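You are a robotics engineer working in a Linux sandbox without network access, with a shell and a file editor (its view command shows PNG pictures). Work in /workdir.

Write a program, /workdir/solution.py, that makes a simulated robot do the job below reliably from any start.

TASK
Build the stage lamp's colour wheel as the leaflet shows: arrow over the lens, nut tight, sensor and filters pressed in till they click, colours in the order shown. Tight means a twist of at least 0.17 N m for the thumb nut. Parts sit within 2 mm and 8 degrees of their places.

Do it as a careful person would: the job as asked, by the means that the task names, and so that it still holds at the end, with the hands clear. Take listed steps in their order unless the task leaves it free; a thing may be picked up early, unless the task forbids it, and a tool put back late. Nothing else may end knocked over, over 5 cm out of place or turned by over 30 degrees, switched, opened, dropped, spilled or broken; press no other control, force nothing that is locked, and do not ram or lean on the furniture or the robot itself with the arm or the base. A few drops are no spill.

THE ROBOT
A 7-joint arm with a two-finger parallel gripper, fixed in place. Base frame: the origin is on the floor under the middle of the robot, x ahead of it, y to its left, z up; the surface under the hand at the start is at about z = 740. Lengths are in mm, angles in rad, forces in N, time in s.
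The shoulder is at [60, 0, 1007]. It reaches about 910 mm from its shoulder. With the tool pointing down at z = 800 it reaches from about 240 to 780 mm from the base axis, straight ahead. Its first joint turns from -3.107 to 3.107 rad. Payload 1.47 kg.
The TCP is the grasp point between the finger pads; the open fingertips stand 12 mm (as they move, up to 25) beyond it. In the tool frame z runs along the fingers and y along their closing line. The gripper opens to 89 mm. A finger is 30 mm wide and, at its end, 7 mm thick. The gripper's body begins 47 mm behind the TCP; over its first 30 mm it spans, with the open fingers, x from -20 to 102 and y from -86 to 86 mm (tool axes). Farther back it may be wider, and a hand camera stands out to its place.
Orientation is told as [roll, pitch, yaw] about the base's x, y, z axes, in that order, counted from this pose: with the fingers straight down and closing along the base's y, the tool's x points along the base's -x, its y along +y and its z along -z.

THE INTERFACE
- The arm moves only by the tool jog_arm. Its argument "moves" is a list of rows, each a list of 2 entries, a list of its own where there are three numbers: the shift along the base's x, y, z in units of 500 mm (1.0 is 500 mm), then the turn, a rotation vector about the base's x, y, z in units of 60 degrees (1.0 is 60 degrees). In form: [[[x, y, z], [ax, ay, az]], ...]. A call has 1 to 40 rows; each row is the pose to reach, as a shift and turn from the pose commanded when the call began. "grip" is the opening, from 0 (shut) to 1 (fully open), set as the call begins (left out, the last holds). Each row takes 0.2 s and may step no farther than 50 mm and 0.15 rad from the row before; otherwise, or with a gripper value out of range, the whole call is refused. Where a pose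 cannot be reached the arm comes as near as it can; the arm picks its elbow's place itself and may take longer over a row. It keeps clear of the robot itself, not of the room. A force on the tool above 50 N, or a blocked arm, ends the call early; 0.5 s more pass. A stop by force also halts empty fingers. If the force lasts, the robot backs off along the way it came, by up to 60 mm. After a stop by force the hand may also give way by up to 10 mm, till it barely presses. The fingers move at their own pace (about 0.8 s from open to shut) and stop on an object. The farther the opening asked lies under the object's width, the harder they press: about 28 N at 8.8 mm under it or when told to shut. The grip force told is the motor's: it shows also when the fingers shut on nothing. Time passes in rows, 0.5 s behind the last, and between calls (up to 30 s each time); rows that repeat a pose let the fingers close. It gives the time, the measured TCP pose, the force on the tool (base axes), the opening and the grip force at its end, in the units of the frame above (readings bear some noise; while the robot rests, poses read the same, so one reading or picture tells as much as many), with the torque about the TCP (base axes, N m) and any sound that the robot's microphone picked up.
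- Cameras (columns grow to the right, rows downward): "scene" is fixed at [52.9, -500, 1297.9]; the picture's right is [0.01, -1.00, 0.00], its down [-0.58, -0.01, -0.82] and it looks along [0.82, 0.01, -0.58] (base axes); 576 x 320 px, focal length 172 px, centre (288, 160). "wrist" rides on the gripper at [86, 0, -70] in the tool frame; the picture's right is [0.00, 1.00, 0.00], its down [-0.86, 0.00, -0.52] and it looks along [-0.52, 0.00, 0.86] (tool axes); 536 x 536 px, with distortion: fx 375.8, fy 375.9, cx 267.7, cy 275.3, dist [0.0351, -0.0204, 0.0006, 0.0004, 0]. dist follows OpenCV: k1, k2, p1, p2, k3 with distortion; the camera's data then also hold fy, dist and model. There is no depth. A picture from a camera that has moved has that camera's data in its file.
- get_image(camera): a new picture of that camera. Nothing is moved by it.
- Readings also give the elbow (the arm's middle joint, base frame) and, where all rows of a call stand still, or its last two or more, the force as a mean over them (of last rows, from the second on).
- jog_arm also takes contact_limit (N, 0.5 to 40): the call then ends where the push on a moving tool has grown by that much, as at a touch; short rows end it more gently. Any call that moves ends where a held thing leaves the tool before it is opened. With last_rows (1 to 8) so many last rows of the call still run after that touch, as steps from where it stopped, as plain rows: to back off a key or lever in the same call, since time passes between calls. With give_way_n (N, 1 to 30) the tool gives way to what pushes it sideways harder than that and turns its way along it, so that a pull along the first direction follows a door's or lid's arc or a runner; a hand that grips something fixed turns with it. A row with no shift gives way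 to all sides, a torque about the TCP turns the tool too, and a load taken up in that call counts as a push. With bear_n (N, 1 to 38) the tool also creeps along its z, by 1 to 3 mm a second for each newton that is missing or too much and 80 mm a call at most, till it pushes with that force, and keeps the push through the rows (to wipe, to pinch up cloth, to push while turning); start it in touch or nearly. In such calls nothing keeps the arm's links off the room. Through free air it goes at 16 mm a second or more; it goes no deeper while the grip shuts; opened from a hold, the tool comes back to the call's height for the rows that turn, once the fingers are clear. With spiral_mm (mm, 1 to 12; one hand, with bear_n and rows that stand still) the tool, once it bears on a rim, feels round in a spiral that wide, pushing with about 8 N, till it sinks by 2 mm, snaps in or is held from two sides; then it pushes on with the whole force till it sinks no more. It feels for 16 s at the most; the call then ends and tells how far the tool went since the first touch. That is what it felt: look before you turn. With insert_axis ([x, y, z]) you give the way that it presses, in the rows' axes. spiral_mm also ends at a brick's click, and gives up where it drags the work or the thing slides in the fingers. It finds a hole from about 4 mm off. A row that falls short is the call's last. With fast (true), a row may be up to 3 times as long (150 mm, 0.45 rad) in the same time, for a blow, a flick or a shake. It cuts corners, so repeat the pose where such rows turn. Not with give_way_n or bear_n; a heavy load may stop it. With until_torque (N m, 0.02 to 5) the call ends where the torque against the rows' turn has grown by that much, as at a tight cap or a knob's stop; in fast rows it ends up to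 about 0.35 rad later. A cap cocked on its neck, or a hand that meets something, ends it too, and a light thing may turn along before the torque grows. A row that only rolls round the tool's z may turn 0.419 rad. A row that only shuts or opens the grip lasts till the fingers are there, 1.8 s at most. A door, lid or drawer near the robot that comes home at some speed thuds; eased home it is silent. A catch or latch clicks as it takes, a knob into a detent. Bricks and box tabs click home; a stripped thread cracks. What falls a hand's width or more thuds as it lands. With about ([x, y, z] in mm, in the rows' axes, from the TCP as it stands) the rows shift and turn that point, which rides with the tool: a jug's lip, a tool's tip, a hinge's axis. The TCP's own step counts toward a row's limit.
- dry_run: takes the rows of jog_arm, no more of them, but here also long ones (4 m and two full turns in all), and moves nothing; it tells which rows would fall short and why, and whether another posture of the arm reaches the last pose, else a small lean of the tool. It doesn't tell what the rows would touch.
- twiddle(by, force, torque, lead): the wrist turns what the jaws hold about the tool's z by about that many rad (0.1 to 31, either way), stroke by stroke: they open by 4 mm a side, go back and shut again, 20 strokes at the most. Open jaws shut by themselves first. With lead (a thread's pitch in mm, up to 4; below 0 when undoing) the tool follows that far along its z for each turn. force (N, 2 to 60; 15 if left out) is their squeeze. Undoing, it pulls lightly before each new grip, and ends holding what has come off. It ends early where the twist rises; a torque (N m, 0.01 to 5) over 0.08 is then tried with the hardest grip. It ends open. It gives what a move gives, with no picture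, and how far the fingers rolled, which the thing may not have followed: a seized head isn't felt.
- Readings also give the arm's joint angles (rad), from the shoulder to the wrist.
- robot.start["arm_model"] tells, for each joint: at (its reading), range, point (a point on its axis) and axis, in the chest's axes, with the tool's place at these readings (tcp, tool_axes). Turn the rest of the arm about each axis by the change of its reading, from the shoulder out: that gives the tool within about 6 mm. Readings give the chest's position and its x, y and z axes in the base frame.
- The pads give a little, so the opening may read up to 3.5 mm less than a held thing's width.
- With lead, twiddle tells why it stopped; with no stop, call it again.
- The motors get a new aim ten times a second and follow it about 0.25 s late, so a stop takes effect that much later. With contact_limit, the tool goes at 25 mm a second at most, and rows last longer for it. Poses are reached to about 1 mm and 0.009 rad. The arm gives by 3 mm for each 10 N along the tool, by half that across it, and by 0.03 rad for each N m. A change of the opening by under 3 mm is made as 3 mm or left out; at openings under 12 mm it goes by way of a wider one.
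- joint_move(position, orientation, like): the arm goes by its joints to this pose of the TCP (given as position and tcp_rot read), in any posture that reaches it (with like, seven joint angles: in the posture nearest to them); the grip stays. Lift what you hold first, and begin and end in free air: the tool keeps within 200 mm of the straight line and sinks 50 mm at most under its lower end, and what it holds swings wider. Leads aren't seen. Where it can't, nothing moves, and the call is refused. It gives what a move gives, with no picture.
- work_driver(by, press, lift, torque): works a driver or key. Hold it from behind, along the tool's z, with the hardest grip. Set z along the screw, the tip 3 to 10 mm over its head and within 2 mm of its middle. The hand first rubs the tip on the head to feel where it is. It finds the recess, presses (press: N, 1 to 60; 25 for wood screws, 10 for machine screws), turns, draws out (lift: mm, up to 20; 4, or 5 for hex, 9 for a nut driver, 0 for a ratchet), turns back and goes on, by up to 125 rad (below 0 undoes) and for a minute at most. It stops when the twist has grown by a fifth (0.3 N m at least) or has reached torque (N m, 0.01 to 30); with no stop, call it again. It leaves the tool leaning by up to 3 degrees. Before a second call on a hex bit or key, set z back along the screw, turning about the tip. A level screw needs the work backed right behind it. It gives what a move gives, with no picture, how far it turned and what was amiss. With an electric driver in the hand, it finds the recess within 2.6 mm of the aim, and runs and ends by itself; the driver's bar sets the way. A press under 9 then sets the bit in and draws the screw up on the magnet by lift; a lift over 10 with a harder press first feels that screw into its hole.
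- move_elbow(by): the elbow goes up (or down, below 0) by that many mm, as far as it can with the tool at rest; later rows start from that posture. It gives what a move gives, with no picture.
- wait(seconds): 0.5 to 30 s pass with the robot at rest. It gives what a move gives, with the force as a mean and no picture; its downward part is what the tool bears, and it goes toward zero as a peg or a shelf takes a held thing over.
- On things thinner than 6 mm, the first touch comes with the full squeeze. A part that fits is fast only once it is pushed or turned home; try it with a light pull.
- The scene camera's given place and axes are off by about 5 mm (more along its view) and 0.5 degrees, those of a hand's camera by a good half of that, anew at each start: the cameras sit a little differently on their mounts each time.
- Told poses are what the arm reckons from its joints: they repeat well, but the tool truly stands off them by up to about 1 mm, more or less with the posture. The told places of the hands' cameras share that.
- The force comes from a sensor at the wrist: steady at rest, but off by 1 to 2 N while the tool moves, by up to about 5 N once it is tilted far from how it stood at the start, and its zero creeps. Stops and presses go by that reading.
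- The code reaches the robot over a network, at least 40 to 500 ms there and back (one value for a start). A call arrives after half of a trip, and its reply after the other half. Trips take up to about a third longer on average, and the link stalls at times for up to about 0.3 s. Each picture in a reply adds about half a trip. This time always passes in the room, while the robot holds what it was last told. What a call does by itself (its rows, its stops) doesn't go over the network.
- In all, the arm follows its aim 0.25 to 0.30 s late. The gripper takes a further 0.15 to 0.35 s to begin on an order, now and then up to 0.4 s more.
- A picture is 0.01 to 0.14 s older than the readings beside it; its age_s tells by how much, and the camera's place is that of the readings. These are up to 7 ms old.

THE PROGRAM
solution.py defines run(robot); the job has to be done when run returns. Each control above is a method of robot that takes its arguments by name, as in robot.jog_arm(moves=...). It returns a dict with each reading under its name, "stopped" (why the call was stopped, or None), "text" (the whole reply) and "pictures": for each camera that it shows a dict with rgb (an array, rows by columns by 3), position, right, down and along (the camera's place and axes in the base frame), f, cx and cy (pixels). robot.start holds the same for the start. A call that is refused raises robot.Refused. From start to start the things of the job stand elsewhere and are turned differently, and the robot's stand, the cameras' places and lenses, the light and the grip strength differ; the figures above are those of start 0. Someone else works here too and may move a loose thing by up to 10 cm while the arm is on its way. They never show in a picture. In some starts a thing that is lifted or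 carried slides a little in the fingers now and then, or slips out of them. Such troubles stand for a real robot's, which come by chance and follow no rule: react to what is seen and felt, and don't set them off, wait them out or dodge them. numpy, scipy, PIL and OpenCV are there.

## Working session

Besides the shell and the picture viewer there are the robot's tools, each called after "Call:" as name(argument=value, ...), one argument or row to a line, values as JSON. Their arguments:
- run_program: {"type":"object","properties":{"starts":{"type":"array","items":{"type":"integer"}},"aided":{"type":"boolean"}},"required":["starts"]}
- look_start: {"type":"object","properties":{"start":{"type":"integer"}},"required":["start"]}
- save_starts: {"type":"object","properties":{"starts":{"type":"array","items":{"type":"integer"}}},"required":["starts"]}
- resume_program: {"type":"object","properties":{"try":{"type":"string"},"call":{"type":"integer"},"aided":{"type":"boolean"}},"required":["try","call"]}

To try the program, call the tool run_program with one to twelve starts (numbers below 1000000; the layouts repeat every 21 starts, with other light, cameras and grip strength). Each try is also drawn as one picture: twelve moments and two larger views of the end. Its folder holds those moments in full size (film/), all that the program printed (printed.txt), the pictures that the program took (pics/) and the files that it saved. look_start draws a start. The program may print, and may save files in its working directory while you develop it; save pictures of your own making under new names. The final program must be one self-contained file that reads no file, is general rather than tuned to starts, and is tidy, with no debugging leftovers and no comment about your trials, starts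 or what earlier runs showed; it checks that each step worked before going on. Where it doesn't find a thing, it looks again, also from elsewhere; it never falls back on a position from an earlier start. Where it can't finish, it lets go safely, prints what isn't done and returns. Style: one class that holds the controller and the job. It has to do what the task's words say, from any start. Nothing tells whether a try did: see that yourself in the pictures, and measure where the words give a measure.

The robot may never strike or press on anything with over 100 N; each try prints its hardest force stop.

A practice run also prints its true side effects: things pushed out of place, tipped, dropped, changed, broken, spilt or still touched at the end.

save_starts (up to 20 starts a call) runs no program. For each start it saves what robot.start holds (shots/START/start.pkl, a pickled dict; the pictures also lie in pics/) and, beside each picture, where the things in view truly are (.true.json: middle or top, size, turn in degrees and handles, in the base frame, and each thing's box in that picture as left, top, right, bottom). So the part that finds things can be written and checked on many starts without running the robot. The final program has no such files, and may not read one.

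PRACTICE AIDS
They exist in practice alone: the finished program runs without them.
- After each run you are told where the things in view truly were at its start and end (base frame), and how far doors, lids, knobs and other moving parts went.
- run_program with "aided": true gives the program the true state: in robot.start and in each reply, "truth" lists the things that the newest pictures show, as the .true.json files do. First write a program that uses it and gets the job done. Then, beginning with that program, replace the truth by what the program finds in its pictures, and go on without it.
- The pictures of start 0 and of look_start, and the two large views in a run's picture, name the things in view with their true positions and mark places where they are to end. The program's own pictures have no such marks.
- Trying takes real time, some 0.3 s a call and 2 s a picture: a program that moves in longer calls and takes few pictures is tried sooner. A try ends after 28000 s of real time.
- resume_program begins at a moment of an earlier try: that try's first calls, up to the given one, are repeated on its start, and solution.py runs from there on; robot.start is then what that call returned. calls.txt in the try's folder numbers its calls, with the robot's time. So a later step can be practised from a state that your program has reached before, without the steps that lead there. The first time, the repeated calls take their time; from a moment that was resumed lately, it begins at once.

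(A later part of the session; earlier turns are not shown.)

```bash
cd /workdir && wc -l src/*.py && cat src/a_head.py src/b_vision.py
```

```text
  267 src/a_head.py
  332 src/b_vision.py
  198 src/c_arm.py
  165 src/d_see.py
  145 src/e_hand.py
  309 src/f_job.py
    4 src/z_run.py
 1420 total
"""Builds the stage lamp's colour wheel in the leaflet's order.

Lens barrel, sensor, disc, collar, thumb nut, then the eight filters. All parts are found with
the wrist camera. A pose is (x, y, z of the underside, yaw). The plate's own frame has its origin
under the motor shaft, x towards the sensor socket and y towards the lens ring; the disc's frame
has its y along the arrow; a lying part's frame has its x towards the part's top end.
Units are mm, rad and N.
"""
from contextlib import suppress
from types import SimpleNamespace

import cv2
import numpy as np
from scipy import fft
from scipy.spatial.transform import Rotation

PI = np.pi
UP = np.array([0.0, 0.0, 1.0])

# The leaflet: the colours clockwise from the arrow, seen from above, and the order of the steps.
WHEEL = ["red", "orange", "yellow", "green", "teal", "blue", "purple", "pink"]
STEPS = ["barrel", "sensor", "disc", "collar", "nut",
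         "green", "yellow", "orange", "red", "pink", "purple", "blue", "teal"]
HUES = dict(red=0, orange=24, yellow=49, green=131, teal=185, blue=224, purple=263, pink=328)
TIGHT, TIGHT_ENOUGH = 0.25, 0.2

# The kit's measures. Round parts, and their narrower feet, have a radius, a bore radius and a height.
PLATE_TOP, RING_TOP, SOCKET_TOP, MOTOR_TOP, FLANGE_TOP, SHAFT_TOP = 9.0, 17.7, 20.4, 46.4, 55.2, 92.0
LENS_Y, SOCKET_X = 52.0, 92.0
DISC_RADIUS, DISC_TOP, HUB_TOP, HOLE_CIRCLE, HOLE_RADIUS = 71.0, 4.0, 18.0, 52.0, 13.2
SENSOR_LENGTH = 54.0
ROUND = dict(barrel=(17.0, 12.85, 30.0), collar=(14.0, 5.5, 9.0), nut=(11.9, 3.2, 15.0),
             filter=(14.5, 10.9, 14.0))
FEET = dict(barrel=(15.7, 12.85, 1.3), collar=(13.6, 5.5, 0.4), nut=(7.0, 3.2, 4.5), filter=(11.8, 10.0, 4.0))
LEAFLET_HALF, LEAFLET_HEIGHT, LEAFLET_LEAN = 210.0, 270.0, 0.5

# The hand, and the wrist camera in the tool's frame.
TOOL_DOWN = np.diag([-1.0, 1.0, -1.0])
OPEN = 88.8
CAMERA_PLACE = np.array([86.2, 0.0, -69.4])
CAMERA_AXES = np.array([[0.0, -0.8559, -0.5172], [1.0, 0.0, 0.0], [0.0, -0.5172, 0.8559]])
LEANS, TIPPING_LEAN = (0.0, 0.3, 0.5, 0.7, 0.85, 1.0), 0.96

# Stations to look from: azimuth and radius about the shoulder, height over the table, lean.
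SURVEY = [(azimuth, 520, 335, 0.6) for azimuth in (-0.55, -0.07, 0.41, 0.89)]
WIDE_SURVEY = ([(azimuth, 620, 300, 0.8) for azimuth in (-0.75, -0.3, 0.17, 0.65, 1.1)]
               + [(azimuth, 400, 300, 0.45) for azimuth in (1.1, 0.5, -0.1, -0.7)])
MAP_CENTRE, MAP_SIZE, MAP_STEP = (550.0, 100.0), 360, 4.0


class Mishap(Exception):
    """A step did not go as planned."""


class Outdated(Exception):
    """A part rests otherwise than was thought when its grip was chosen."""


# ---------------------------------------------------------------- geometry

def turn(vector):
    return cv2.Rodrigues(np.asarray(vector, float))[0]


def turn_of(matrix):
    return Rotation.from_matrix(matrix).as_rotvec()


def wrap(angle):
    return (angle + PI) % (2 * PI) - PI


def heading(angle):
    return np.array([np.cos(angle), np.sin(angle), 0.0])


def apart(a, b):
    """The level distance between two places."""
    return np.hypot(a[0] - b[0], a[1] - b[1])


def level_frame(pose):
    return pose[:3], turn(UP * pose[3])


def carry(points, pose):
    """Points of a part's own frame in the base frame."""
    return np.asarray(points, float) @ turn(UP * pose[3]).T + pose[:3]


# ---------------------------------------------------------------- the parts' shapes
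# An outline has one row per edge point: place, outward normal, and +1 / -1 where the outside
# is known to be lighter / darker than the inside (0: either).

def circle(radius, z, x=0.0, y=0.0, sign=0, step=2.0):
    a = np.linspace(0, 2 * PI, max(12, int(2 * PI * radius / step)), endpoint=False)
    c, s, one = np.cos(a), np.sin(a), np.ones(len(a))
    return np.c_[x + radius * c, y + radius * s, z * one, c, s, 0 * one, sign * one]


def polygon(corners, z, sign=0, step=2.0, inset=2.0):
    rows = []
    for a, b in zip(np.array(corners, float), np.roll(corners, -1, axis=0)):
        length = np.linalg.norm(b - a)
        along = (b - a) / length
        for d in np.linspace(inset, length - inset, max(2, int(length / step))):
            rows.append([*(a + d * along), z, along[1], -along[0], 0, sign])
    return np.array(rows)


def box(x0, x1, y0, y1, z, **options):
    return polygon([(x1, y0), (x1, y1), (x0, y1), (x0, y0)], z, **options)


def cylinder(radius, bottom, top):
    return np.vstack([circle(radius, z, step=4)[:, :3] for z in (bottom, top)])


def block(half_x, half_y, *levels):
    return np.vstack([box(-half_x, half_x, -half_y, half_y, z, step=8, inset=0)[:, :3] for z in levels])


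HOLES = {name: HOLE_CIRCLE * heading(PI / 2 - (k + 1) * 2 * PI / 9) for k, name in enumerate(WHEEL)}
MOTOR_BODY = block(22, 22, PLATE_TOP, MOTOR_TOP)
PLATE_MARKS = np.vstack([circle(21.5, RING_TOP, 0, LENS_Y, -1), circle(17.4, RING_TOP, 0, LENS_Y, 1),
                         box(SOCKET_X - 10.5, SOCKET_X + 10.5, -13.5, 13.5, SOCKET_TOP, sign=-1),
                         box(-20.8, 20.8, -20.8, 20.8, MOTOR_TOP, sign=-1, inset=3)])
DISC_FACE = np.vstack([circle(DISC_RADIUS - 0.2, DISC_TOP, step=3), circle(8.85, DISC_TOP, 0, HOLE_CIRCLE, step=3),
                       polygon([(0, 39), (-6.9, 27), (6.9, 27)], DISC_TOP + 0.8, sign=1, step=1)])
ALL_ROUND, ACROSS, ENDWISE = np.radians(np.arange(0, 360, 10)), (0, PI), (-PI / 2, PI / 2)
ON_END = np.array([[0.0, 0, 1], [0, -1, 0], [1, 0, 0]])


def make_shape(kind, lie, hull, holds, outline=None, sides=None, posts=None, tipping=None, floor=1.5):
    """A kind of part in one of the ways in which it can rest.

    hull: points that enclose it. holds: (fingertips' place, width, tool yaws) for each way to grip it.
    outline: its upper edges, or None if it is known by its silhouette. sides: its lower edges.
    posts: (x, y, radius, top) of cylinders that the hand keeps clear of. floor: the fingertips' least height.
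    tipping: the grip's x and width by which it is tipped up, and the origin, axes and lie that it then has.
    """
    top = hull[:, 2].max()
    return SimpleNamespace(kind=kind, lie=lie, hull=hull, holds=holds, outline=outline, sides=sides, top=top,
                           posts=posts or [(0, 0, np.hypot(hull[:, 0], hull[:, 1]).max(), top)],
                           tipping=tipping, floor=floor, round=kind in ROUND and lie != "lying")


def round_shapes(kind, grip_height):
    (radius, bore, height), (foot, foot_bore, foot_height) = ROUND[kind], FEET[kind]
    hull = np.vstack([cylinder(foot, 0, foot_height), cylinder(radius, foot_height, height)])
    underside = np.array([-height / 2, 0, radius])
    return [
        make_shape(kind, "upright", hull, [((0, 0, grip_height), 2 * radius, ALL_ROUND)],
                   np.vstack([circle(radius - 0.45, height, step=1.5), circle(bore, height, step=1)]),
                   circle(radius - 0.3, foot_height, step=1)),
        make_shape(kind, "inverted", hull * [1, 1, -1] + UP * height, [((0, 0, 3), 2 * radius, ALL_ROUND)],
                   np.vstack([circle(foot, height, step=1.5), circle(foot_bore, height, step=1),
                              circle(radius - 0.1, height - foot_height, step=2)]),
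                   tipping=(2, 2 * radius, np.array([-radius, 0, height / 2]), turn([0, PI / 2, 0]), "lying")),
        make_shape(kind, "lying", hull @ ON_END.T + underside,
                   [((0, 0, radius - 9), 2 * radius, ACROSS), ((0, 0, radius - 9), height, ENDWISE)],
                   tipping=(min(18.7 - height / 2, 8.5), 2 * radius, underside, ON_END, "upright"))]


def sensor_shapes():
    """Its green end is the thinner one, and lies 2 degrees low."""
    half, slope = SENSOR_LENGTH / 2, turn([0, np.radians(2), 0])
    posts = [(x, 0, 13, 20) for x in (-18, 0, 18)]
    return [
        make_shape("sensor", "upright", np.vstack([block(7, 10, 0, 20), block(6, 9, SENSOR_LENGTH)]),
                   [((0, 0, 32), 18.0, ACROSS), ((0, 0, 32), 12.0, ENDWISE)],
                   box(-5.7, 5.7, -8.7, 8.7, SENSOR_LENGTH - 0.2, step=0.7),
                   np.vstack([box(-5.9, 5.9, -8.9, 8.9, 20.3, step=0.7), box(-6.8, 6.8, -9.8, 9.8, 0.3, step=1)])),
        make_shape("sensor", "lying", block(half, 10, 0, 14),
                   [((11, 0, 2), 18.0, ACROSS), ((0, 0, 2), SENSOR_LENGTH, ENDWISE)],
                   np.vstack([box(-26.7, -7, -9.8, 9.8, 14.0), box(-6.8, 26.7, -8.8, 8.8, 12.6)]), posts=posts,
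                   tipping=(10, 18.0, np.array([-half, 0, 7.8]), slope @ ON_END, "upright")),
        make_shape("sensor", "on edge", block(half, 7, 0, 20),
                   [((11, 0, 4), 12.0, ACROSS), ((0, 0, 4), SENSOR_LENGTH, ENDWISE)],
                   np.vstack([box(-26.7, -7, -6.8, 6.8, 20.0), box(-6.8, 26.7, -5.8, 5.8, 18.6)]), posts=posts,
                   tipping=(10, 12.0, np.array([-half, 0, 10.8]), slope @ ON_END @ turn(UP * PI / 2), "upright"))]


SHAPES = {(shape.kind, shape.lie): shape for shape in [
    *round_shapes("barrel", 19.0), *round_shapes("collar", 2.0), *round_shapes("nut", 6.0),
    *round_shapes("filter", 6.0), *sensor_shapes(),
    make_shape("disc", "upright",
               np.vstack([circle(r, z, step=10)[:, :3] for r, z in ((DISC_RADIUS, 0), (50, 0), (30, 0), (16, HUB_TOP))]),
               [((0, 0, DISC_TOP + 2.5), 32.0, ALL_ROUND)],
               np.vstack([DISC_FACE, circle(4.4, HUB_TOP, sign=1, step=1), circle(2.75, HUB_TOP, 0, -10.5, sign=1, step=1),
                          *[circle(HOLE_RADIUS, DISC_TOP, x, y, sign=1, step=3) for x, y, _ in HOLES.values()]]),
               posts=[(0, 0, DISC_RADIUS, DISC_TOP), (0, 0, 16, HUB_TOP)], floor=DISC_TOP + 1.5),
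    make_shape("plate", "upright", MOTOR_BODY, [],
               np.vstack([PLATE_MARKS, box(-85, 112, -60, 80, PLATE_TOP, sign=1, step=5)]),
               posts=[(0, 0, 6, SHAFT_TOP), (0, 0, 29, FLANGE_TOP), (0, LENS_Y, 22, RING_TOP),
                      (SOCKET_X, 0, 17, SOCKET_TOP)])]}
PLATE, DISC, FILTER = (SHAPES[kind, "upright"] for kind in ("plate", "disc", "filter"))
LAID_OUT = [DISC, SHAPES["sensor", "lying"], *(SHAPES[kind, "upright"] for kind in ROUND)]


def kind_of(name):
    return "filter" if name in WHEEL else name


def lookalikes(shape):
    """The shape, and those that can be mistaken for it from afar."""
    lies = next((pair for pair in (("upright", "inverted"), ("lying", "on edge")) if shape.lie in pair))
    return [shape] if shape.kind == "collar" else [SHAPES[shape.kind, lie] for lie in lies if (shape.kind, lie) in SHAPES]


def plate_distance(points, plate):
    """How far points lie outside the plate's slab; below zero within it."""
    local = (np.asarray(points)[..., :3] - plate[:3]) @ turn(UP * plate[3])
    return np.max([np.abs(local[..., 0] - 13.5) - 98.5, np.abs(local[..., 1] - 10) - 70,
                   local[..., 2] - PLATE_TOP], axis=0)


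# ---------------------------------------------------------------- the hand and its grips

def tool(yaw, lean=0.0):
    """Tool axes with the camera towards yaw + pi; a lean swings the fingertips to that side."""
    return turn(UP * yaw) @ turn([0, lean, 0]) @ TOOL_DOWN


def tip_length(gap):
    """How far the fingertips stand beyond the TCP at this opening."""
    return np.sqrt(49.0 ** 2 - (gap / 2 - 11) ** 2) - 23.9


def grip_setting(gap):
    return float(np.clip((gap + 0.4) / OPEN, 0, 1))


def hand_points(gap):
    """Points on the fingers, the gripper's body, the camera and the wrist, in the tool frame."""
    tip, half = tip_length(gap), gap / 2
    fingers = [(half, tip), (half + 7.5, tip), (half + 11, tip - 12), (half + 12, tip - 27),
               (half + 14, tip - 42), (half + 30, tip - 55), (half + 42, tip - 62)]
    points = [(x, side * y, z) for x in (-15, -7.5, 0, 7.5, 15) for side in (-1, 1) for y, z in fingers]
    points += [(x, y, z) for w, z in ((20, -47), (30, -90)) for x in (-w, 0, w) for y in range(-56, 57, 14)]
    points += [(x, y, z) for x, z in ((72, -47), (88, -54), (103, -63), (115, -90), (55, -90))
               for y in (-24, -12, 0, 12, 24)]
    points += [(50 * np.cos(a), 50 * np.sin(a), z) for a in np.arange(12) * PI / 6 for z in range(-290, -120, 40)]
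    return np.array(points, float)


def make_grip(point, width, yaw, lean=0.0):
    """A grip in a part's frame: where the fingertips go, what they span, and how the tool stands."""
    return SimpleNamespace(point=np.array(point, float), width=width, yaw=yaw, lean=lean, opening=width + 16)


def grips_on(shape, leans=(0.0,)):
    return [make_grip((x, y, max(z - 2.5, shape.floor) if lean else z), width, yaw, lean)
            for lean in leans for (x, y, z), width, yaws in shape.holds for yaw in yaws]


def grip_pose(pose, grip):
    """The tool's place and axes for a grip on a part at this pose."""
    axes = tool(pose[3] + grip.yaw, grip.lean)
    behind = min(15.0, 2.5 / max(np.tan(grip.lean), 0.01))
    corner = carry(grip.point, pose) + heading(pose[3] + grip.yaw) * behind
    return corner - axes @ [-15, 0, tip_length(grip.width)], axes


def hover(place, axes):
    """From where the camera sees what the fingers are to take at a place."""
    return place + UP * 25 - axes[:, 2] * 45


# ---------------------------------------------------------------- pictures

def make_view(picture, mount, gap):
    """A wrist picture with its camera's place, corrected by the mount's error."""
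    u, _, v = np.linalg.svd(np.array([picture[k] for k in ("right", "down", "along")], float).T)
    view = SimpleNamespace(
        rgb=picture["rgb"], told_place=np.array(picture["position"], float), told_axes=u @ v,
        focal=np.array([picture["f"], picture.get("fy", picture["f"])]), gap=gap,
        middle=np.array([picture["cx"], picture["cy"]]),
        lens=np.array(picture.get("dist", np.zeros(5)), float))
    view.smooth = cv2.GaussianBlur(view.rgb.astype(np.float32), (0, 0), 0.7)
    set_mount(view, mount)
    mask_fingers(view)
    view.table = table_colour(view)
    return view


def set_mount(view, mount):
    """The mount's error is a shift (mm) and a turn (mrad) in the camera's axes."""
    view.place = view.told_place + view.told_axes @ mount[:3]
    view.axes = view.told_axes @ turn(mount[3:] / 1000)


def tool_frame(view):
    """The tool's place and axes when the picture was taken."""
    axes = view.told_axes @ CAMERA_AXES.T
    return view.told_place - axes @ CAMERA_PLACE, axes


def project(view, points):
    c = (np.asarray(points, float) - view.place) @ view.axes
    depth = np.maximum(c[..., 2], 1e-3)
    x, y, k = c[..., 0] / depth, c[..., 1] / depth, view.lens
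    r = np.minimum(x * x + y * y, 2.0)
    gain = 1 + r * (k[0] + r * (k[1] + r * k[4]))
    return view.middle + view.focal * np.stack(
        [x * gain + 2 * k[2] * x * y + k[3] * (r + 2 * x * x),
         y * gain + 2 * k[3] * x * y + k[2] * (r + 2 * y * y)], axis=-1)
< truncated lines 317-341 >
...ixels.reshape(-1, pixels.shape[-2], 2)
    image = view.smooth if image is None else image
    values = cv2.remap(image, flat[..., 0], flat[..., 1], cv2.INTER_LINEAR)
    return values.reshape(pixels.shape[:-1] + image.shape[2:])


def grid(centre, z, size, step):
    """A level square of size by size points; rows run along y and columns along x."""
    ticks = (np.arange(size) - size // 2) * step
    x, y = np.meshgrid(centre[0] + ticks, centre[1] + ticks)
    return np.dstack([x, y, np.full_like(x, z)])


def edge_field(view, points):
    """Edge directions on a grid, as complex numbers of doubled angle and length up to one."""
    image = np.sqrt(sample(view, points) + 10)
    gx, gy = (cv2.Sobel(image, cv2.CV_32F, *order) / 8 for order in ((1, 0), (0, 1)))
    field = ((gx + 1j * gy) ** 2).mean(axis=2)
    clear = cv2.erode(sample(view, points, view.clear), np.ones((3, 3), np.uint8))
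    return field / (np.abs(field) + 0.12 ** 2) * clear


def edges_of(view, shape, origin, axes):
    """The outline that a shape shows in a view: its upper and its near lower edges, or its silhouette."""
    camera = (view.place - origin) @ axes
    if shape.sides is not None:
        near = shape.sides[:, 3:5] @ camera[:2] > 0.55 * np.linalg.norm(camera[:2])
        return np.vstack([shape.outline, shape.sides[near]])
    if shape.outline is not None:
        return shape.outline
    level = shape.top / 2
    flat = camera[:2] + (shape.hull[:, :2] - camera[:2]) * (camera[2] - level) / (camera[2] - shape.hull[:, 2:])
    corners = cv2.convexHull(flat.astype(np.float32))[:, 0] @ [1, 1j]
    corners = np.r_[corners, corners[0]]
    run = np.r_[0, np.cumsum(np.abs(np.diff(corners)))]
    points = np.interp(np.linspace(0, run[-1], 80, endpoint=False), run, corners)
    normals = np.exp(1j * np.angle(np.roll(points, -1) - np.roll(points, 1))) * -1j
    return np.c_[points.real, points.imag, np.full(80, level), normals.real, normals.imag, np.zeros((80, 2))]


def match_outline(view, outline_at, base, centre, span, step, yaws=(0.0,), count=1):
    """The best poses in a square for an outline, given for each yaw, at height base; each with a score up to one."""
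    size, spectra = fft.next_fast_len(int(span / step)), {}
    best, best_yaw = np.full((size, size), -1.0), np.zeros((size, size))
    for yaw in yaws:
        outline, spin, total = outline_at(yaw), np.exp(1j * yaw), 0
        cells = (outline[:, 0] + 1j * outline[:, 1]) * spin / step
        rows, columns = np.rint(cells.imag).astype(int), np.rint(cells.real).astype(int)
        normals = ((outline[:, 3] + 1j * outline[:, 4]) * spin) ** 2
        levels = np.round(outline[:, 2] / 6)
        for level in set(levels):
            own, stamp = levels == level, np.zeros((size, size), np.complex64)
            if level not in spectra:
                spectra[level] = fft.fft2(edge_field(view, grid(centre, base + outline[own, 2].mean(), size, step)))
            np.add.at(stamp, (rows[own], columns[own]), normals[own])
            total = total + spectra[level] * np.conj(fft.fft2(stamp))
        score = fft.ifft2(total).real / len(outline)
        best_yaw[score > best] = yaw
        best = np.maximum(best, score)
    found = []
    for _ in range(count):
        row, column = np.unravel_index(best.argmax(), best.shape)
        x, y = np.asarray(centre[:2]) + (np.array([column, row]) - size // 2) * step
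        found.append((best[row, column], np.array([x, y, base, best_yaw[row, column]])))
        cv2.circle(best, (int(column), int(row)), int(12 / step), -1.0, -1)
    return found


def find_edges(view, points, normals, tangents, signs, reach):
    """For each edge point: the nearest strong edge in the picture, its normal, and if it was seen."""
    pixels = project(view, points)
    along = project(view, points + 0.1 * tangents) - pixels
    across = along[:, ::-1] * [1, -1] / (np.linalg.norm(along, axis=1, keepdims=True) + 1e-9)
    across *= np.sign(((project(view, points + 0.1 * normals) - pixels) * across).sum(1))[:, None]
    offsets = np.arange(-reach - 1, reach + 1.01, 0.5)
    line = (pixels[:, None] + offsets[:, None] * across[:, None]).astype(np.float32)
    profile = cv2.remap(view.smooth, line[..., 0], line[..., 1], cv2.INTER_CUBIC)
    clear = cv2.remap(view.clear, line[..., 0], line[..., 1], cv2.INTER_NEAREST)
    slope, offsets = profile[:, 2:] - profile[:, :-2], offsets[1:-1]
    strength = np.where(signs[:, None] == 0, np.sqrt((slope ** 2).mean(2)), slope.mean(2) * signs[:, None])
    inner = strength[:, 1:-1]
    peaks = (inner >= strength[:, 2:]) & (inner > strength[:, :-2]) & (clear[:, 2:-2] > 0)
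    merit = np.where(peaks, inner * np.exp(-0.5 * (offsets[1:-1] / reach) ** 2), 0)
    row, k = np.arange(len(points)), merit.argmax(1) + 1
    a, b, c = strength[row, k - 1], strength[row, k], strength[row, k + 1]
    shift = offsets[k] + 0.25 * (a - c) / np.minimum(a - 2 * b + c, -1e-6)
    visible = clear[:, clear.shape[1] // 2] > 0
    return pixels + shift[:, None] * across, across, visible & (merit.max(1) > 2.5), visible


def solve(misfit, start, prior, spread, scale):
    """Robust least squares; the unknowns are drawn to a prior with the given spreads."""
    values = np.array(start, float)
    for _ in range(3):
        errors = misfit(values)
        weights = 1 / np.sqrt(1 + (errors / scale) ** 2)
        slopes = np.array([(misfit(values + d) - errors) * 1e4 for d in np.eye(len(values)) * 1e-4]).T
        values -= np.linalg.lstsq(np.vstack([slopes * weights[:, None], np.diag(1 / spread)]),
                                  np.r_[errors * weights, (values - prior) / spread], rcond=None)[0]
    return values


def fit_outline(view, outline, frame, start, spread, reaches=(6, 4, 2.5, 2), solids=()):
    """Fits the unknowns of frame(unknowns) -> (origin, axes) so that the outline lies on the edges.

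    Solids are point sets in the part's frame that hide what lies behind and below them.
    Gives the unknowns, the share of visible edge points that agree, and the edges that were used.
    """
    values = prior = np.array(start, float)
    for reach in reaches:
        origin, axes = frame(values)
        points, normals = outline[:, :3] @ axes.T + origin, outline[:, 3:6] @ axes.T
        tangents = np.cross(UP, outline[:, 3:6]) @ axes.T
        edges, across, seen, visible = find_edges(view, points, normals, tangents, outline[:, 6], reach)
        for solid in solids:
            behind = sample(view, points, silhouette(view, solid[:, :3] @ axes.T + origin)) > 0
            visible &= ~(behind & (outline[:, 2] < solid[:, 2].max() - 1))
        seen &= visible
        used = SimpleNamespace(points=outline[seen, :3], edges=edges[seen], across=across[seen])
        if seen.sum() < 12:
            return values, 0.0, used
        values = solve(lambda v: edge_misfit(view, used, *frame(v)), values, prior, np.array(spread), reach / 4)
    agree = (np.abs(edge_misfit(view, used, *frame(values))) < 1.2).sum()
    return values, agree / max(visible.sum(), 0.35 * len(outline)), used


def edge_misfit(view, used, origin, axes):
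    return ((project(view, used.points @ axes.T + origin) - used.edges) * used.across).sum(1)


def fit_pose(view, shape, pose):
    """The level pose near this one at which a shape fits the picture, and the share of edges that agree."""
    outline = shape.outline if shape.round else edges_of(view, shape, *level_frame(pose))
    return fit_outline(view, outline, level_frame, pose, [5, 5, 1e-3, 1e-3 if shape.round else 0.2])[:2]


def fit_propped_disc(view, pose):
    """The same for a disc that lies aslant on other things; its height is that of its higher side near the hub."""
    def frame(v):
        return v[:3], turn([v[4], v[5], 0]) @ turn(UP * v[3])

    values, share, _ = fit_outline(view, DISC.outline, frame, np.r_[pose, 0, 0], [8, 8, 8, 0.2, 0.1, 0.1],
                                   (14, 10, 8, 6, 4, 2.5, 2))
    return values[:4] + [0, 0, 30 * np.hypot(*values[4:]), 0], share


# ---------------------------------------------------------------- telling the parts apart

def table_colour(view):
    """The commonest near-grey of middle brightness."""
    pixels = view.smooth[::4, ::4][view.clear[::4, ::4] > 0]
    grey = pixels[(np.ptp(pixels, axis=1) < 0.3 * pixels.max(1)) & (pixels.min(1) > 35) & (pixels.min(1) < 185)]
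    return np.median(grey if len(grey) else pixels, axis=0)


def tint(view, colours):
    """Hue (degrees), saturation and brightness of colours, relative to the table's."""
    hsv = cv2.cvtColor(np.asarray(colours / view.table, np.float32).reshape(-1, 1, 3), cv2.COLOR_RGB2HSV)
    return np.moveaxis(hsv.reshape(np.shape(colours)), -1, 0)


def tint_at(view, points):
    """The middle tint of those points that are in view."""
    colours = sample(view, points)[sample(view, points, view.clear) > 0]
    return tint(view, np.median(colours, axis=0) if len(colours) else view.table)


def body_tint(view, shape, pose):
    """The hue within a shape's silhouette, the share of it that is coloured, and its brighter side's brightness."""
    inside = cv2.erode(silhouette(view, carry(shape.hull, pose)), np.ones((3, 3))) & view.clear
    colours = view.smooth[inside > 0]
    if len(colours) < 20:
        return 0.0, 0.0, 1.0
    hue, saturation, brightness = tint(view, colours)
    coloured, peak = saturation > 0.2, colours.max(1)
    # Burnt-out and very dark pixels have a false hue.
    true = coloured & (peak > 50) & (peak < 240)
    spokes = np.exp(1j * np.radians(hue[true if true.sum() > 5 else slice(None)]))
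    middle = np.angle(spokes.mean()) + np.median(np.angle(spokes / spokes.mean()))
    return np.degrees(middle) % 360, coloured.mean(), np.percentile(brightness, 75)


def identify(view, shape, pose):
    """The part's name if the colours at this pose suit its shape, else None."""
    if shape.kind == "sensor":
        spots = [(0, 0)] * 2 if shape.lie == "upright" else [(-17, 0), (6, 0)]
        plug, board = (tint_at(view, carry(grid(spot, shape.top - 1, 5, 2.0), pose)) for spot in spots)
        suits = 115 < board[0] < 170 and board[1] > 0.15 and (shape.lie == "upright" or plug[2] < 0.8 * board[2])
        return "sensor" if suits else None
    if shape.kind not in ROUND:
        return shape.kind
    hue, coloured, brightness = body_tint(view, shape, pose)
    if shape.round:
        radius, bore, height = ROUND[shape.kind]
        rim = tint_at(view, circle((radius + bore) / 2, height, step=1)[:, :3] + pose[:3])
        within = np.vstack([circle(share * bore, height, step=10)[:, :3] for share in (0.4, 0.75)])
        hole = np.percentile(tint(view, sample(view, within + pose[:3]))[2], 25)
        suits = dict(filter=rim[1] > 0.14 and rim[2] > 0.9, barrel=rim[1] < 0.2 and rim[2] > 1.1,
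                     collar=rim[1] < 0.45 and rim[2] < 1.45 and hole < 0.4 * rim[2],
                     nut=20 < hue < 60 and rim[1] > 0.18 and hole < 0.5 * rim[2])
    else:
        suits = dict(filter=coloured > 0.7, barrel=coloured < 0.3 and brightness > 1.2,
                     collar=brightness < 1.1 and 170 < hue < 270, nut=20 < hue < 60 and coloured > 0.6)
    if not suits[shape.kind]:
        return None
    return min(HUES, key=lambda n: abs((hue - HUES[n] + 180) % 360 - 180)) if shape.kind == "filter" else shape.kind


def detect(view, shape, base, centre, span):
    """Parts of one shape that rest at height base within a square: (score, name, pose) each."""
    step, degrees, least, count = {"plate": (2.5, 3, 0.42, 1), "disc": (2.0, 4, 0.42, 1), "sensor": (1.5, 6, 0.55, 8)}.get(
        shape.kind, (1.0, 360, 0.66, 14) if shape.round else (1.5, 6, 0.55, 2))
    yaws = np.radians(np.arange(0, 360, degrees))
    found = []
    if shape.outline is None or (shape.kind, shape.lie) == ("sensor", "upright"):
        # What shows of these changes across the picture, so it is searched tile by tile.
        tiles = grid(centre, base, int(span // 80) | 1, 80).reshape(-1, 3)
        for tile in tiles[sample(view, tiles, cv2.dilate(view.clear, np.ones((41, 41)))) > 0]:
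            found += match_outline(view, lambda yaw: edges_of(view, shape, tile, turn(UP * yaw)),
                                   base, tile, 140, step, yaws, 2)
    else:
        found = match_outline(view, lambda yaw: shape.outline, base, centre, span, step, yaws, count)
    hits = []
    for score, pose in found:
        for turned in [pose] + [pose + [0, 0, 0, PI]] * (shape.kind == "sensor" and shape.lie != "upright"):
            name = score > least and identify(view, shape, turned)
            if name:
                hits.append((score, name, turned))
    return hits


def find_arrow(view, pose):
    """The disc's pose with that yaw, of the nine that fit its holes, at which the arrow's place is dark."""
    poses = [pose + [0, 0, 0, k * 2 * PI / 9] for k in range(9)]
    spots = [carry(grid((0, 31.5), DISC_TOP, 3, 1.5), turned) for turned in poses]
    light = np.array([sample(view, s).mean() if sample(view, s, view.clear).all() else np.nan for s in spots])
    if np.isnan(light).all() or np.nanmin(light) > 0.65 * np.nanmedian(light):
        return pose
    return poses[np.nanargmin(light)]


def map_table(views, z):
    """Where the table is bare, and the leaflet's lower edge as (middle, normal, half length)."""
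    points = grid(MAP_CENTRE, z, MAP_SIZE, MAP_STEP)
    bare, border = np.zeros((2, MAP_SIZE, MAP_SIZE), bool)
    for view in views:
        _, saturation, brightness = tint(view, sample(view, points))
        plain = (saturation < 0.17) & (sample(view, points, view.clear) > 0)
        white = cv2.morphologyEx((plain & (brightness > 1.45)).astype(np.uint8), cv2.MORPH_CLOSE, np.ones((2, 2)))
        white = cv2.morphologyEx(white, cv2.MORPH_OPEN, np.ones((5, 5))) > 0
        grey = (plain & (brightness > 0.5) & (brightness < 1.55) & ~white).astype(np.uint8)
        grey = cv2.morphologyEx(grey, cv2.MORPH_OPEN, np.ones((3, 3))) > 0
        bare |= grey
        border |= white & ~np.roll(white, 1, axis=1) & np.roll(grey, 5, axis=1) & np.roll(grey, 9, axis=1)
    spots, best = points[border][:, :2], (0, None, None)
    for angle in np.radians(np.arange(-50, 50, 1.0)):
        counts, bins = np.histogram(spots @ heading(angle)[:2], np.arange(300, 1300, 3.0))
        counts = np.convolve(counts, [1, 1, 1], "same")
        best = max(best, (counts.max(), angle, bins[counts.argmax()] + 1.5), key=lambda b: b[0])
    count, angle, depth = best
    if count < 36:
        return bare, None
    normal, side = heading(angle)[:2], heading(angle + PI / 2)[:2]
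    along = spots[np.abs(spots @ normal - depth) < 6] @ side
    middles = np.arange(along.min() - LEAFLET_HALF, along.max() + LEAFLET_HALF, 2.0)
    votes = (np.abs(along - middles[:, None]) < LEAFLET_HALF + 3).sum(1)
    middles = middles[votes >= votes.max() - 2]
    return bare, (normal * (depth - 4) + side * middles.mean(), normal, LEAFLET_HALF + np.ptp(middles) / 2)
```

```bash
cd /workdir && cat src/c_arm.py src/d_see.py
```

```text
# ---------------------------------------------------------------- the controller and the job

class ColourWheelBuilder:
    """Drives the arm, keeps track of the parts and builds the wheel."""

    def __init__(self, robot):
        self.robot = robot
        self.model = robot.start["arm_model"]
        self.chest = np.array(robot.start["chest position"], float)
        self.shoulder = self.chest + self.model["point"][0]
        self.mount = np.zeros(6)
        self.table = 740.0
        self.bare = self.leaflet = None
        self.poses, self.shapes = {}, {}
        self.fitted, self.doubted = [], []
        self.held, self.clicked = None, False
        self.note(robot.start)
        self.aim = (self.place, self.axes)

    # ------------------------------------------------------------ the arm's model

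    def azimuth(self, place):
        return np.arctan2(place[1] - self.shoulder[1], place[0] - self.shoulder[0])

    def split(self, place, axes):
        """The tool's yaw, unwound as the last joint's range needs it, and its swing from upright."""
        swing = np.cross(-UP, axes[:, 2])
        size = np.linalg.norm(swing)
        swing *= np.arctan2(size, -axes[2, 2]) / max(size, 1e-12)
        level = turn(-swing) @ axes @ TOOL_DOWN
        azimuth = self.azimuth(place)
        return azimuth + (np.arctan2(level[1, 0], level[0, 0]) - azimuth) % (2 * PI), swing

    def twist(self, place, axes):
        """How far the last joint has to stand from the middle of its range."""
        return abs(self.split(place, axes)[0] - self.azimuth(place) - PI)

    def forward(self, joints):
        """The tool's place and axes at these joint angles, with each joint's point and axis."""
        model, axes, origin, points, lines = self.model, np.eye(3), self.chest, [], []
        for point, line, change in zip(np.array(model["point"]), np.array(model["axis"]), joints - model["at"]):
            points.append(origin + axes @ point)
            lines.append(axes @ line)
            axes = axes @ turn(line * change)
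            origin = points[-1] - axes @ point
        return origin + axes @ model["tcp"], axes @ np.array(model["tool_axes"]).T, np.array(points), np.array(lines)

    def posture(self, place, axes):
        """Elbow-up joint angles for a pose, or None unless they are well inside the arm's ranges."""
        yaw, swing = self.split(place, axes)
        azimuth, free = self.azimuth(place), [0, 1, 3, 4, 5, 6]
        outward = swing @ heading(azimuth - PI / 2)
        joints = np.array([azimuth, 0.5, 0, 1.7, 0, 0.9 - 1.3 * outward, PI + azimuth - yaw])
        for _ in range(40):
            at, at_axes, points, lines = self.forward(joints)
            error = np.r_[(place - at) / 300, cv2.Rodrigues(axes @ at_axes.T)[0].ravel()]
            if np.abs(error).max() < 2e-3:
                inside = 0.66 < joints[3] < 2.95 and abs(joints[4]) < 1.3 and abs(joints[6]) < 2.62
                return joints if inside and abs(joints[1]) < 1.9 and joints[5] > -1.5 else None
            slopes = np.vstack([np.cross(lines, at - points).T / 300, lines.T])[:, free]
            change = np.linalg.solve(slopes.T @ slopes + 1e-3 * np.eye(6), slopes.T @ error)
            joints[free] += change * min(1.0, 0.4 / np.abs(change).max())
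        return None

    def reaches(self, place, axes):
        """Whether the arm can take a pose, and look at it first."""
        return all(self.posture(at, axes) is not None for at in (place, hover(place, axes)))

    def clearance(self, points, without=None):
        """The least distance of these points from the known things on the table."""
        gaps = [plate_distance(points, self.poses["plate"]).min()] if "plate" in self.poses else []
        for name, pose in self.poses.items():
            if name != without and not (self.held and name == self.held.name):
                for x, y, radius, top in self.shapes[name].posts:
                    offsets = points - carry([x, y, top], pose)
                    gaps.append(np.maximum(np.hypot(offsets[:, 0], offsets[:, 1]) - radius, offsets[:, 2]).min())
        if self.leaflet:
            middle, normal, half = self.leaflet
            offset, height = points[:, :2] - middle, points[:, 2] - self.table
            gaps.append(np.max([height * np.sin(LEAFLET_LEAN) - offset @ normal * np.cos(LEAFLET_LEAN),
                                np.abs(offset @ [-normal[1], normal[0]]) - half,
                                height - LEAFLET_HEIGHT], axis=0).min() - 5)
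        return min(gaps, default=100.0)

    def hand_clearance(self, place, axes, gap, without=None):
        return self.clearance(hand_points(gap) @ axes.T + place, without)

    # ------------------------------------------------------------ moving

    def note(self, reply):
        """Takes in the readings of a reply, and notices if the held part is gone."""
        self.reply, self.stopped = reply, reply.get("stopped") or ""
        self.place = np.array(reply["position"], float)
        self.axes = Rotation.from_euler("xyz", reply["tcp_rot"]).as_matrix() @ TOOL_DOWN
        self.force = np.array(reply["contact_force"], float)
        self.gap = reply["finger_gap"]
        self.clicked = self.clicked or "snap" in str(reply.get("heard"))
        if self.held and (self.gap < self.held.gap - 4 or "left the tool" in self.stopped):
            name, back = self.held.name, self.aim[0] - self.place
            self.held, self.aim = None, (self.place, self.axes)
            self.poses[name] = np.r_[(self.place + back * 80 / max(np.linalg.norm(back), 80))[:2], self.table, 0.0]
            raise Mishap(f"the {name} slipped out of the fingers")

    def between(self, end, step):
        """Poses on the straight way from the aim to an end, the end included."""
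        start = self.aim
        (yaw, swing), (end_yaw, end_swing) = self.split(*start), self.split(*end)
        angle = abs(end_yaw - yaw) + np.linalg.norm(end_swing - swing)
        count = int(np.ceil(max(np.linalg.norm(end[0] - start[0]) / step, angle / 0.135, 1)))
        return [(start[0] + (end[0] - start[0]) * t,
                 turn(swing + (end_swing - swing) * t) @ tool(yaw + (end_yaw - yaw) * t))
                for t in np.arange(1, count + 1) / count]

    def follow(self, poses, **options):
        """Goes through poses, one row each; tells whether it got to the last."""
        for first in range(0, len(poses), 20):
            part, (origin, origin_axes) = poses[first:first + 20], self.aim
            rows = [[((p - origin) / 500).tolist(), (turn_of(a @ origin_axes.T) * 3 / PI).tolist()] for p, a in part]
            self.note(self.robot.jog_arm(moves=rows, **options))
            place, axes = part[-1]
            if self.stopped:
                self.note({**self.robot.wait(seconds=0.5), "stopped": self.stopped})
                way = place - origin
                place = origin + way * np.clip((self.place - origin) @ way / max(way @ way, 1e-9), 0, 1)
            off, twist = self.place - place, turn_of(self.axes @ axes.T)
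            self.aim = (place + off * (np.abs(off) > 1.0), self.axes if np.abs(twist).max() > 0.012 else axes)
            if self.stopped or np.abs(off).max() > 12 or np.abs(twist).max() > 0.08:
                return False
        return True

    def move(self, place, axes=None, step=45.0, **options):
        """Goes straight to a pose; tells whether it got there."""
        return self.follow(self.between((place, self.aim[1] if axes is None else axes), step), **options)

    def move_to_height(self, z, **options):
        return self.move(np.r_[self.aim[0][:2], z], **options)

    def rise(self, height, **options):
        return self.move(self.aim[0] + UP * height, **options)

    def settle(self, place):
        """Corrects the aim until what the tool carries is where it would be with the TCP at this place."""
        for _ in range(2):
            tip = self.held.origin if self.held else np.array([0, 0, tip_length(self.gap)])
            off = place + self.aim[1] @ tip - self.place - self.axes @ tip
            if np.abs(off[:2]).max() < 0.65:
                break
            self.move(self.aim[0] + off * (np.abs(off) > 0.6))
            self.aim = (place, self.aim[1])

    def set_gap(self, gap):
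        self.note(self.robot.jog_arm(moves=[[[0, 0, 0], [0, 0, 0]]], grip=grip_setting(gap)))

    def nudge(self, shift, count, **options):
        """Shifts the aim in even rows, for moves in contact, where the tool stands off its aim."""
        rows = [[(np.array(shift) * k / count / 500).tolist(), [0, 0, 0]] for k in range(1, count + 1)]
        self.note(self.robot.jog_arm(moves=rows, **options))
        self.aim = (self.place, self.axes)

    def unwind(self):
        """Turns the last joint back to the middle of its range."""
        (place, axes), angle = self.aim, self.reply["joint angles"][6]
        self.follow([(place, axes @ turn(UP * a)) for a in np.linspace(0, -angle, int(abs(angle) / 0.135) + 2)[1:]])

    def swing_to(self, place, axes):
        """Goes to a pose high over the table by the joints, into the elbow-up posture; tells whether it could."""
        joints, angles = self.posture(place, axes), Rotation.from_matrix(axes @ TOOL_DOWN).as_euler("xyz")
        if joints is None:
            return False
        try:
            self.note(self.robot.joint_move(position=place.tolist(), orientation=angles.tolist(), like=joints.tolist()))
        except self.robot.Refused:
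            return False
        self.aim = (self.place, self.axes)
        return True

    def travel(self, place, axes, gap=None):
        """Goes to a pose over the things on the table. A held part is carried low, where a fall does no harm."""
        body = hand_points(max(self.gap, gap or 0))
        if self.held:
            body = np.vstack([body, self.held.hull @ self.held.axes.T + self.held.origin])
        way, heights = [self.aim, *self.between((place, axes), 27 if self.held else 36)], []
        for k, (at, at_axes) in enumerate(way):
            points = body @ at_axes.T + np.r_[at[:2], 0]
            z = self.table + (18 if self.held else 40) - points[:, 2].min()
            z = max(z, min(way[0][0][2], place[2]) if self.held and 0 < k < len(way) - 1 else at[2])
            while self.clearance(points + UP * z) < 13 and z < self.table + 330:
                z += 6
            heights.append(z)
        rows_apart = np.abs(np.arange(len(way)) - np.arange(len(way))[:, None])
        heights = (np.array(heights) - 30 * np.maximum(rows_apart - 1, 0)).max(1)
        arrived = heights[0] < self.aim[0][2] + 1 or self.move_to_height(heights[0])
        options = {} if gap is None else dict(grip=grip_setting(gap))
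        arrived = arrived and self.follow([(np.r_[p[:2], z], a) for (p, a), z in zip(way[1:], heights[1:])], **options)
        if not (arrived and (heights[-1] < place[2] + 1 or self.move(place, axes))):
            raise Mishap("the hand did not get where it was sent")

    # ------------------------------------------------------------ finding things

    def look(self):
        return make_view(self.robot.get_image(camera="wrist")["pictures"]["wrist"], self.mount, self.gap)

    def station_pose(self, azimuth, radius, height, lean):
        return np.r_[self.shoulder[:2], self.table + height] + radius * heading(azimuth), tool(azimuth + PI, lean)

    def survey(self, stations):
        """Views from these stations, beginning at the nearer end."""
        views = []
        for station in stations[::-1] if self.azimuth(self.place) > 0.2 else stations:
            place, axes = self.station_pose(*station)
            if views or min(self.place[2], place[2]) < self.table + 290 or not self.swing_to(place, axes):
                self.travel(place, axes, gap=OPEN)
            views.append(self.look())
        return views

    def station_over(self, spot):
        """From where the camera looks straight down on a spot."""
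        return self.azimuth(spot), np.clip(apart(spot, self.shoulder) - 35, 400, 660), 215, 0.6

    def sightings(self, views, shapes, base):
        """All that these views show of these shapes at a height: (score, name, pose, shape), the best first."""
        found = []
        for view in views:
            distance = (base - view.place[2]) / view.axes[2, 2]
            centre = view.place + view.axes[:, 2] * distance
            for shape in shapes:
                found += [(score, name, find_arrow(view, pose) if shape is DISC else pose, shape)
                          for score, name, pose in detect(view, shape, base, centre, 1.75 * distance)]
        return sorted(found, key=lambda f: -f[0])

    def take_in(self, views, shapes=LAID_OUT):
        """Notes the parts that these views show on the table; a place can hold one part only."""
        taken = {name: self.poses[name] for name in self.poses if name == "plate" and PLATE not in shapes}
        for _, name, pose, shape in self.sightings(views, shapes, self.table):
            if name not in taken and name not in self.fitted and all(
                    apart(pose, other) > {"plate": 55, "disc": 60}.get(n, 22) for n, other in taken.items()):
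                taken[name] = self.poses[name] = pose
                self.shapes[name] = shape
        return taken

    def calibrate(self, higher):
        """Finds how the camera sits on its mount from views of the plate taken from all round."""
        centre = carry([20, 10, 0], self.poses["plate"])
        views, poses = [], []
        for yaw, ahead, aside, height in ((2.2, 15, 35, 150), (0.75, 30, -40, 200), (-0.75, 0, -35, 135),
                                          (-2.2, 25, 40, 185)):
            axes = tool(self.azimuth(centre) + PI + yaw)
            self.travel(centre + UP * (height + higher) - axes @ [ahead, aside, 0], axes, gap=OPEN)
            view = self.look()
            hits = detect(view, PLATE, self.table, centre, 480)
            if not hits:
                return False
            pose, _, view.used = fit_outline(view, PLATE_MARKS, level_frame, hits[0][2], [20, 20, 8, 0.3],
                                             (8, 6, 4, 3), [MOTOR_BODY])
            views.append(view)
            poses.append(pose)

        def misfit(values):
            for view in views:
                set_mount(view, values[4:])
            return np.concatenate([edge_misfit(view, view.used, *level_frame(values)) for view in views])

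        values = prior = np.r_[np.mean(poses, axis=0)[:2], self.table, poses[0][3], np.zeros(6)]
        spread = np.array([20, 20, 0.01, 0.3, 1, 1, 2, 1.5, 1.5, 1.5])
        for scale in (3.0, 1.0, 0.5):
            values = solve(misfit, values, prior, spread, scale)
            misfit(values)
            shares = []
            for view in views:
                _, share, view.used = fit_outline(view, PLATE_MARKS, level_frame, values[:4], np.full(4, 1e-6),
                                                  (2 + scale,), [MOTOR_BODY])
                shares.append(share)
        values = solve(misfit, values, prior, spread, 0.5)
        self.debug("calibrate", values, shares)
        if min(shares) < 0.55:
            return False
        self.poses["plate"], self.mount = values[:4], values[4:]
        return True

    def free_spots(self, radius, near):
        """Places within easy reach with bare table all round, the nearest to a place first."""
        points = grid(MAP_CENTRE, self.table, MAP_SIZE, MAP_STEP)
        room = cv2.distanceTransform(self.bare.astype(np.uint8), cv2.DIST_L2, 5) * MAP_STEP
        spots = [p for p in points[::5, ::5][room[::5, ::5] > radius]
                 if 400 < apart(p, self.shoulder) < 620 and -0.8 < self.azimuth(p) < 1.1]
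        footprint = np.vstack([circle(r, 0, step=8)[:, :3] for r in np.linspace(0, radius, 5)])
        for spot in sorted(spots, key=lambda p: apart(p, near)):
            if self.clearance(footprint + spot) > 0:
                yield spot

    def feel_table(self):
        """Touches a bare place to learn the table's height."""
        spot = next(self.free_spots(45, self.poses["plate"]), None)
        if spot is None:
            return
        self.travel(spot + UP * 45, tool(self.azimuth(spot) + PI), gap=30)
        if not self.move(spot + UP * 10, step=2, contact_limit=2):
            height = self.place[2] - tip_length(self.gap)
            if abs(height - self.table) < 12:
                self.table = height
                for pose in self.poses.values():
                    pose[2] = height
        self.rise(25)

    def prepare(self, attempt):
        """Surveys the table, feels its height and checks the camera against the plate."""
        views = self.survey(SURVEY) + (self.survey(WIDE_SURVEY) if attempt else [])
        if "plate" not in self.take_in(views, [PLATE, *LAID_OUT]):
            raise Mishap("the motor plate is not in sight")
        self.bare, self.leaflet = map_table(views, self.table)
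        self.feel_table()
        if not self.calibrate(12 * attempt):
            raise Mishap("the views of the motor plate do not agree")
        for view in views:
            set_mount(view, self.mount)
            mask_fingers(view)
        self.take_in(views)
        self.bare, self.leaflet = map_table(views, self.table)

    def support(self, spot):
        """The height on which a part at this spot would rest."""
        if "disc" in self.fitted and apart(spot, self.poses["plate"]) < DISC_RADIUS:
            return self.table + FLANGE_TOP + DISC_TOP
        return self.table + PLATE_TOP * (plate_distance(np.r_[spot[:2], 0], self.poses["plate"]) < 0)

    def credible(self, name, view, shape, pose):
        """Whether a part could rest at this pose and be seen there from this view."""
        if shape is DISC:
            return True
        bases = [self.table] if (shape.kind, shape.lie) == ("collar", "lying") else [self.table, self.support(pose)]
        middle = pose[:3] + UP * shape.top / 2
        sight = middle + np.linspace(0, 0.5, 40)[:, None] * (view.place - middle)
        body = carry(shape.hull * 0.7 + UP * 3, pose)
        return pose[2] in bases and self.clearance(np.vstack([sight, body]), without=name) > 0

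    def traces_of(self, name, view):
        """Where a view may show a part, tumbled or not, on the table, the plate, the wheel or its seat."""
        shapes, seat = [shape for shape in SHAPES.values() if shape.kind == kind_of(name)], self.seat(name)
        found = [(score, pose, shape) for base in {self.table, self.table + PLATE_TOP, self.support(self.poses["plate"])}
                 for score, seen, pose, shape in self.sightings([view], shapes, base)
                 if seen == name and self.credible(name, view, shape, pose)]
        for score, seen, pose in detect(view, shapes[0], seat[2], seat, 200):
            if seen == name and apart(pose, seat) < 6 and score > 0.55:
                found.append((score + 0.15, find_arrow(view, pose) if name == "disc" else pose, shapes[0]))
        return [(score - 0.25 * sum(other is shape and apart(pose, at) < 15 for at, other in self.doubted), pose, shape)
                for score, pose, shape in found]

    def search(self, name, thoroughness):
        """Looks for a part: over the place where it was last, then over more and more of the table."""
        last, found = self.poses.get(name, self.poses["plate"]), []
        for count, stations in enumerate([[self.station_over(last)], SURVEY, WIDE_SURVEY]):
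            views = self.survey(stations)
            self.take_in(views)
            self.poses.pop(name, None)
            found += [trace for view in views for trace in self.traces_of(name, view)]
            self.debug("traces", name, [(round(s, 2), p.round(1), sh.lie) for s, p, sh in sorted(found, key=lambda f: -f[0])[:4]])
            if count >= thoroughness and any(score > 0.72 for score, _, _ in found):
                break
        if not found:
            raise Mishap(f"the {name} is nowhere in sight")
        _, self.poses[name], self.shapes[name] = max(found, key=lambda f: f[0])
```

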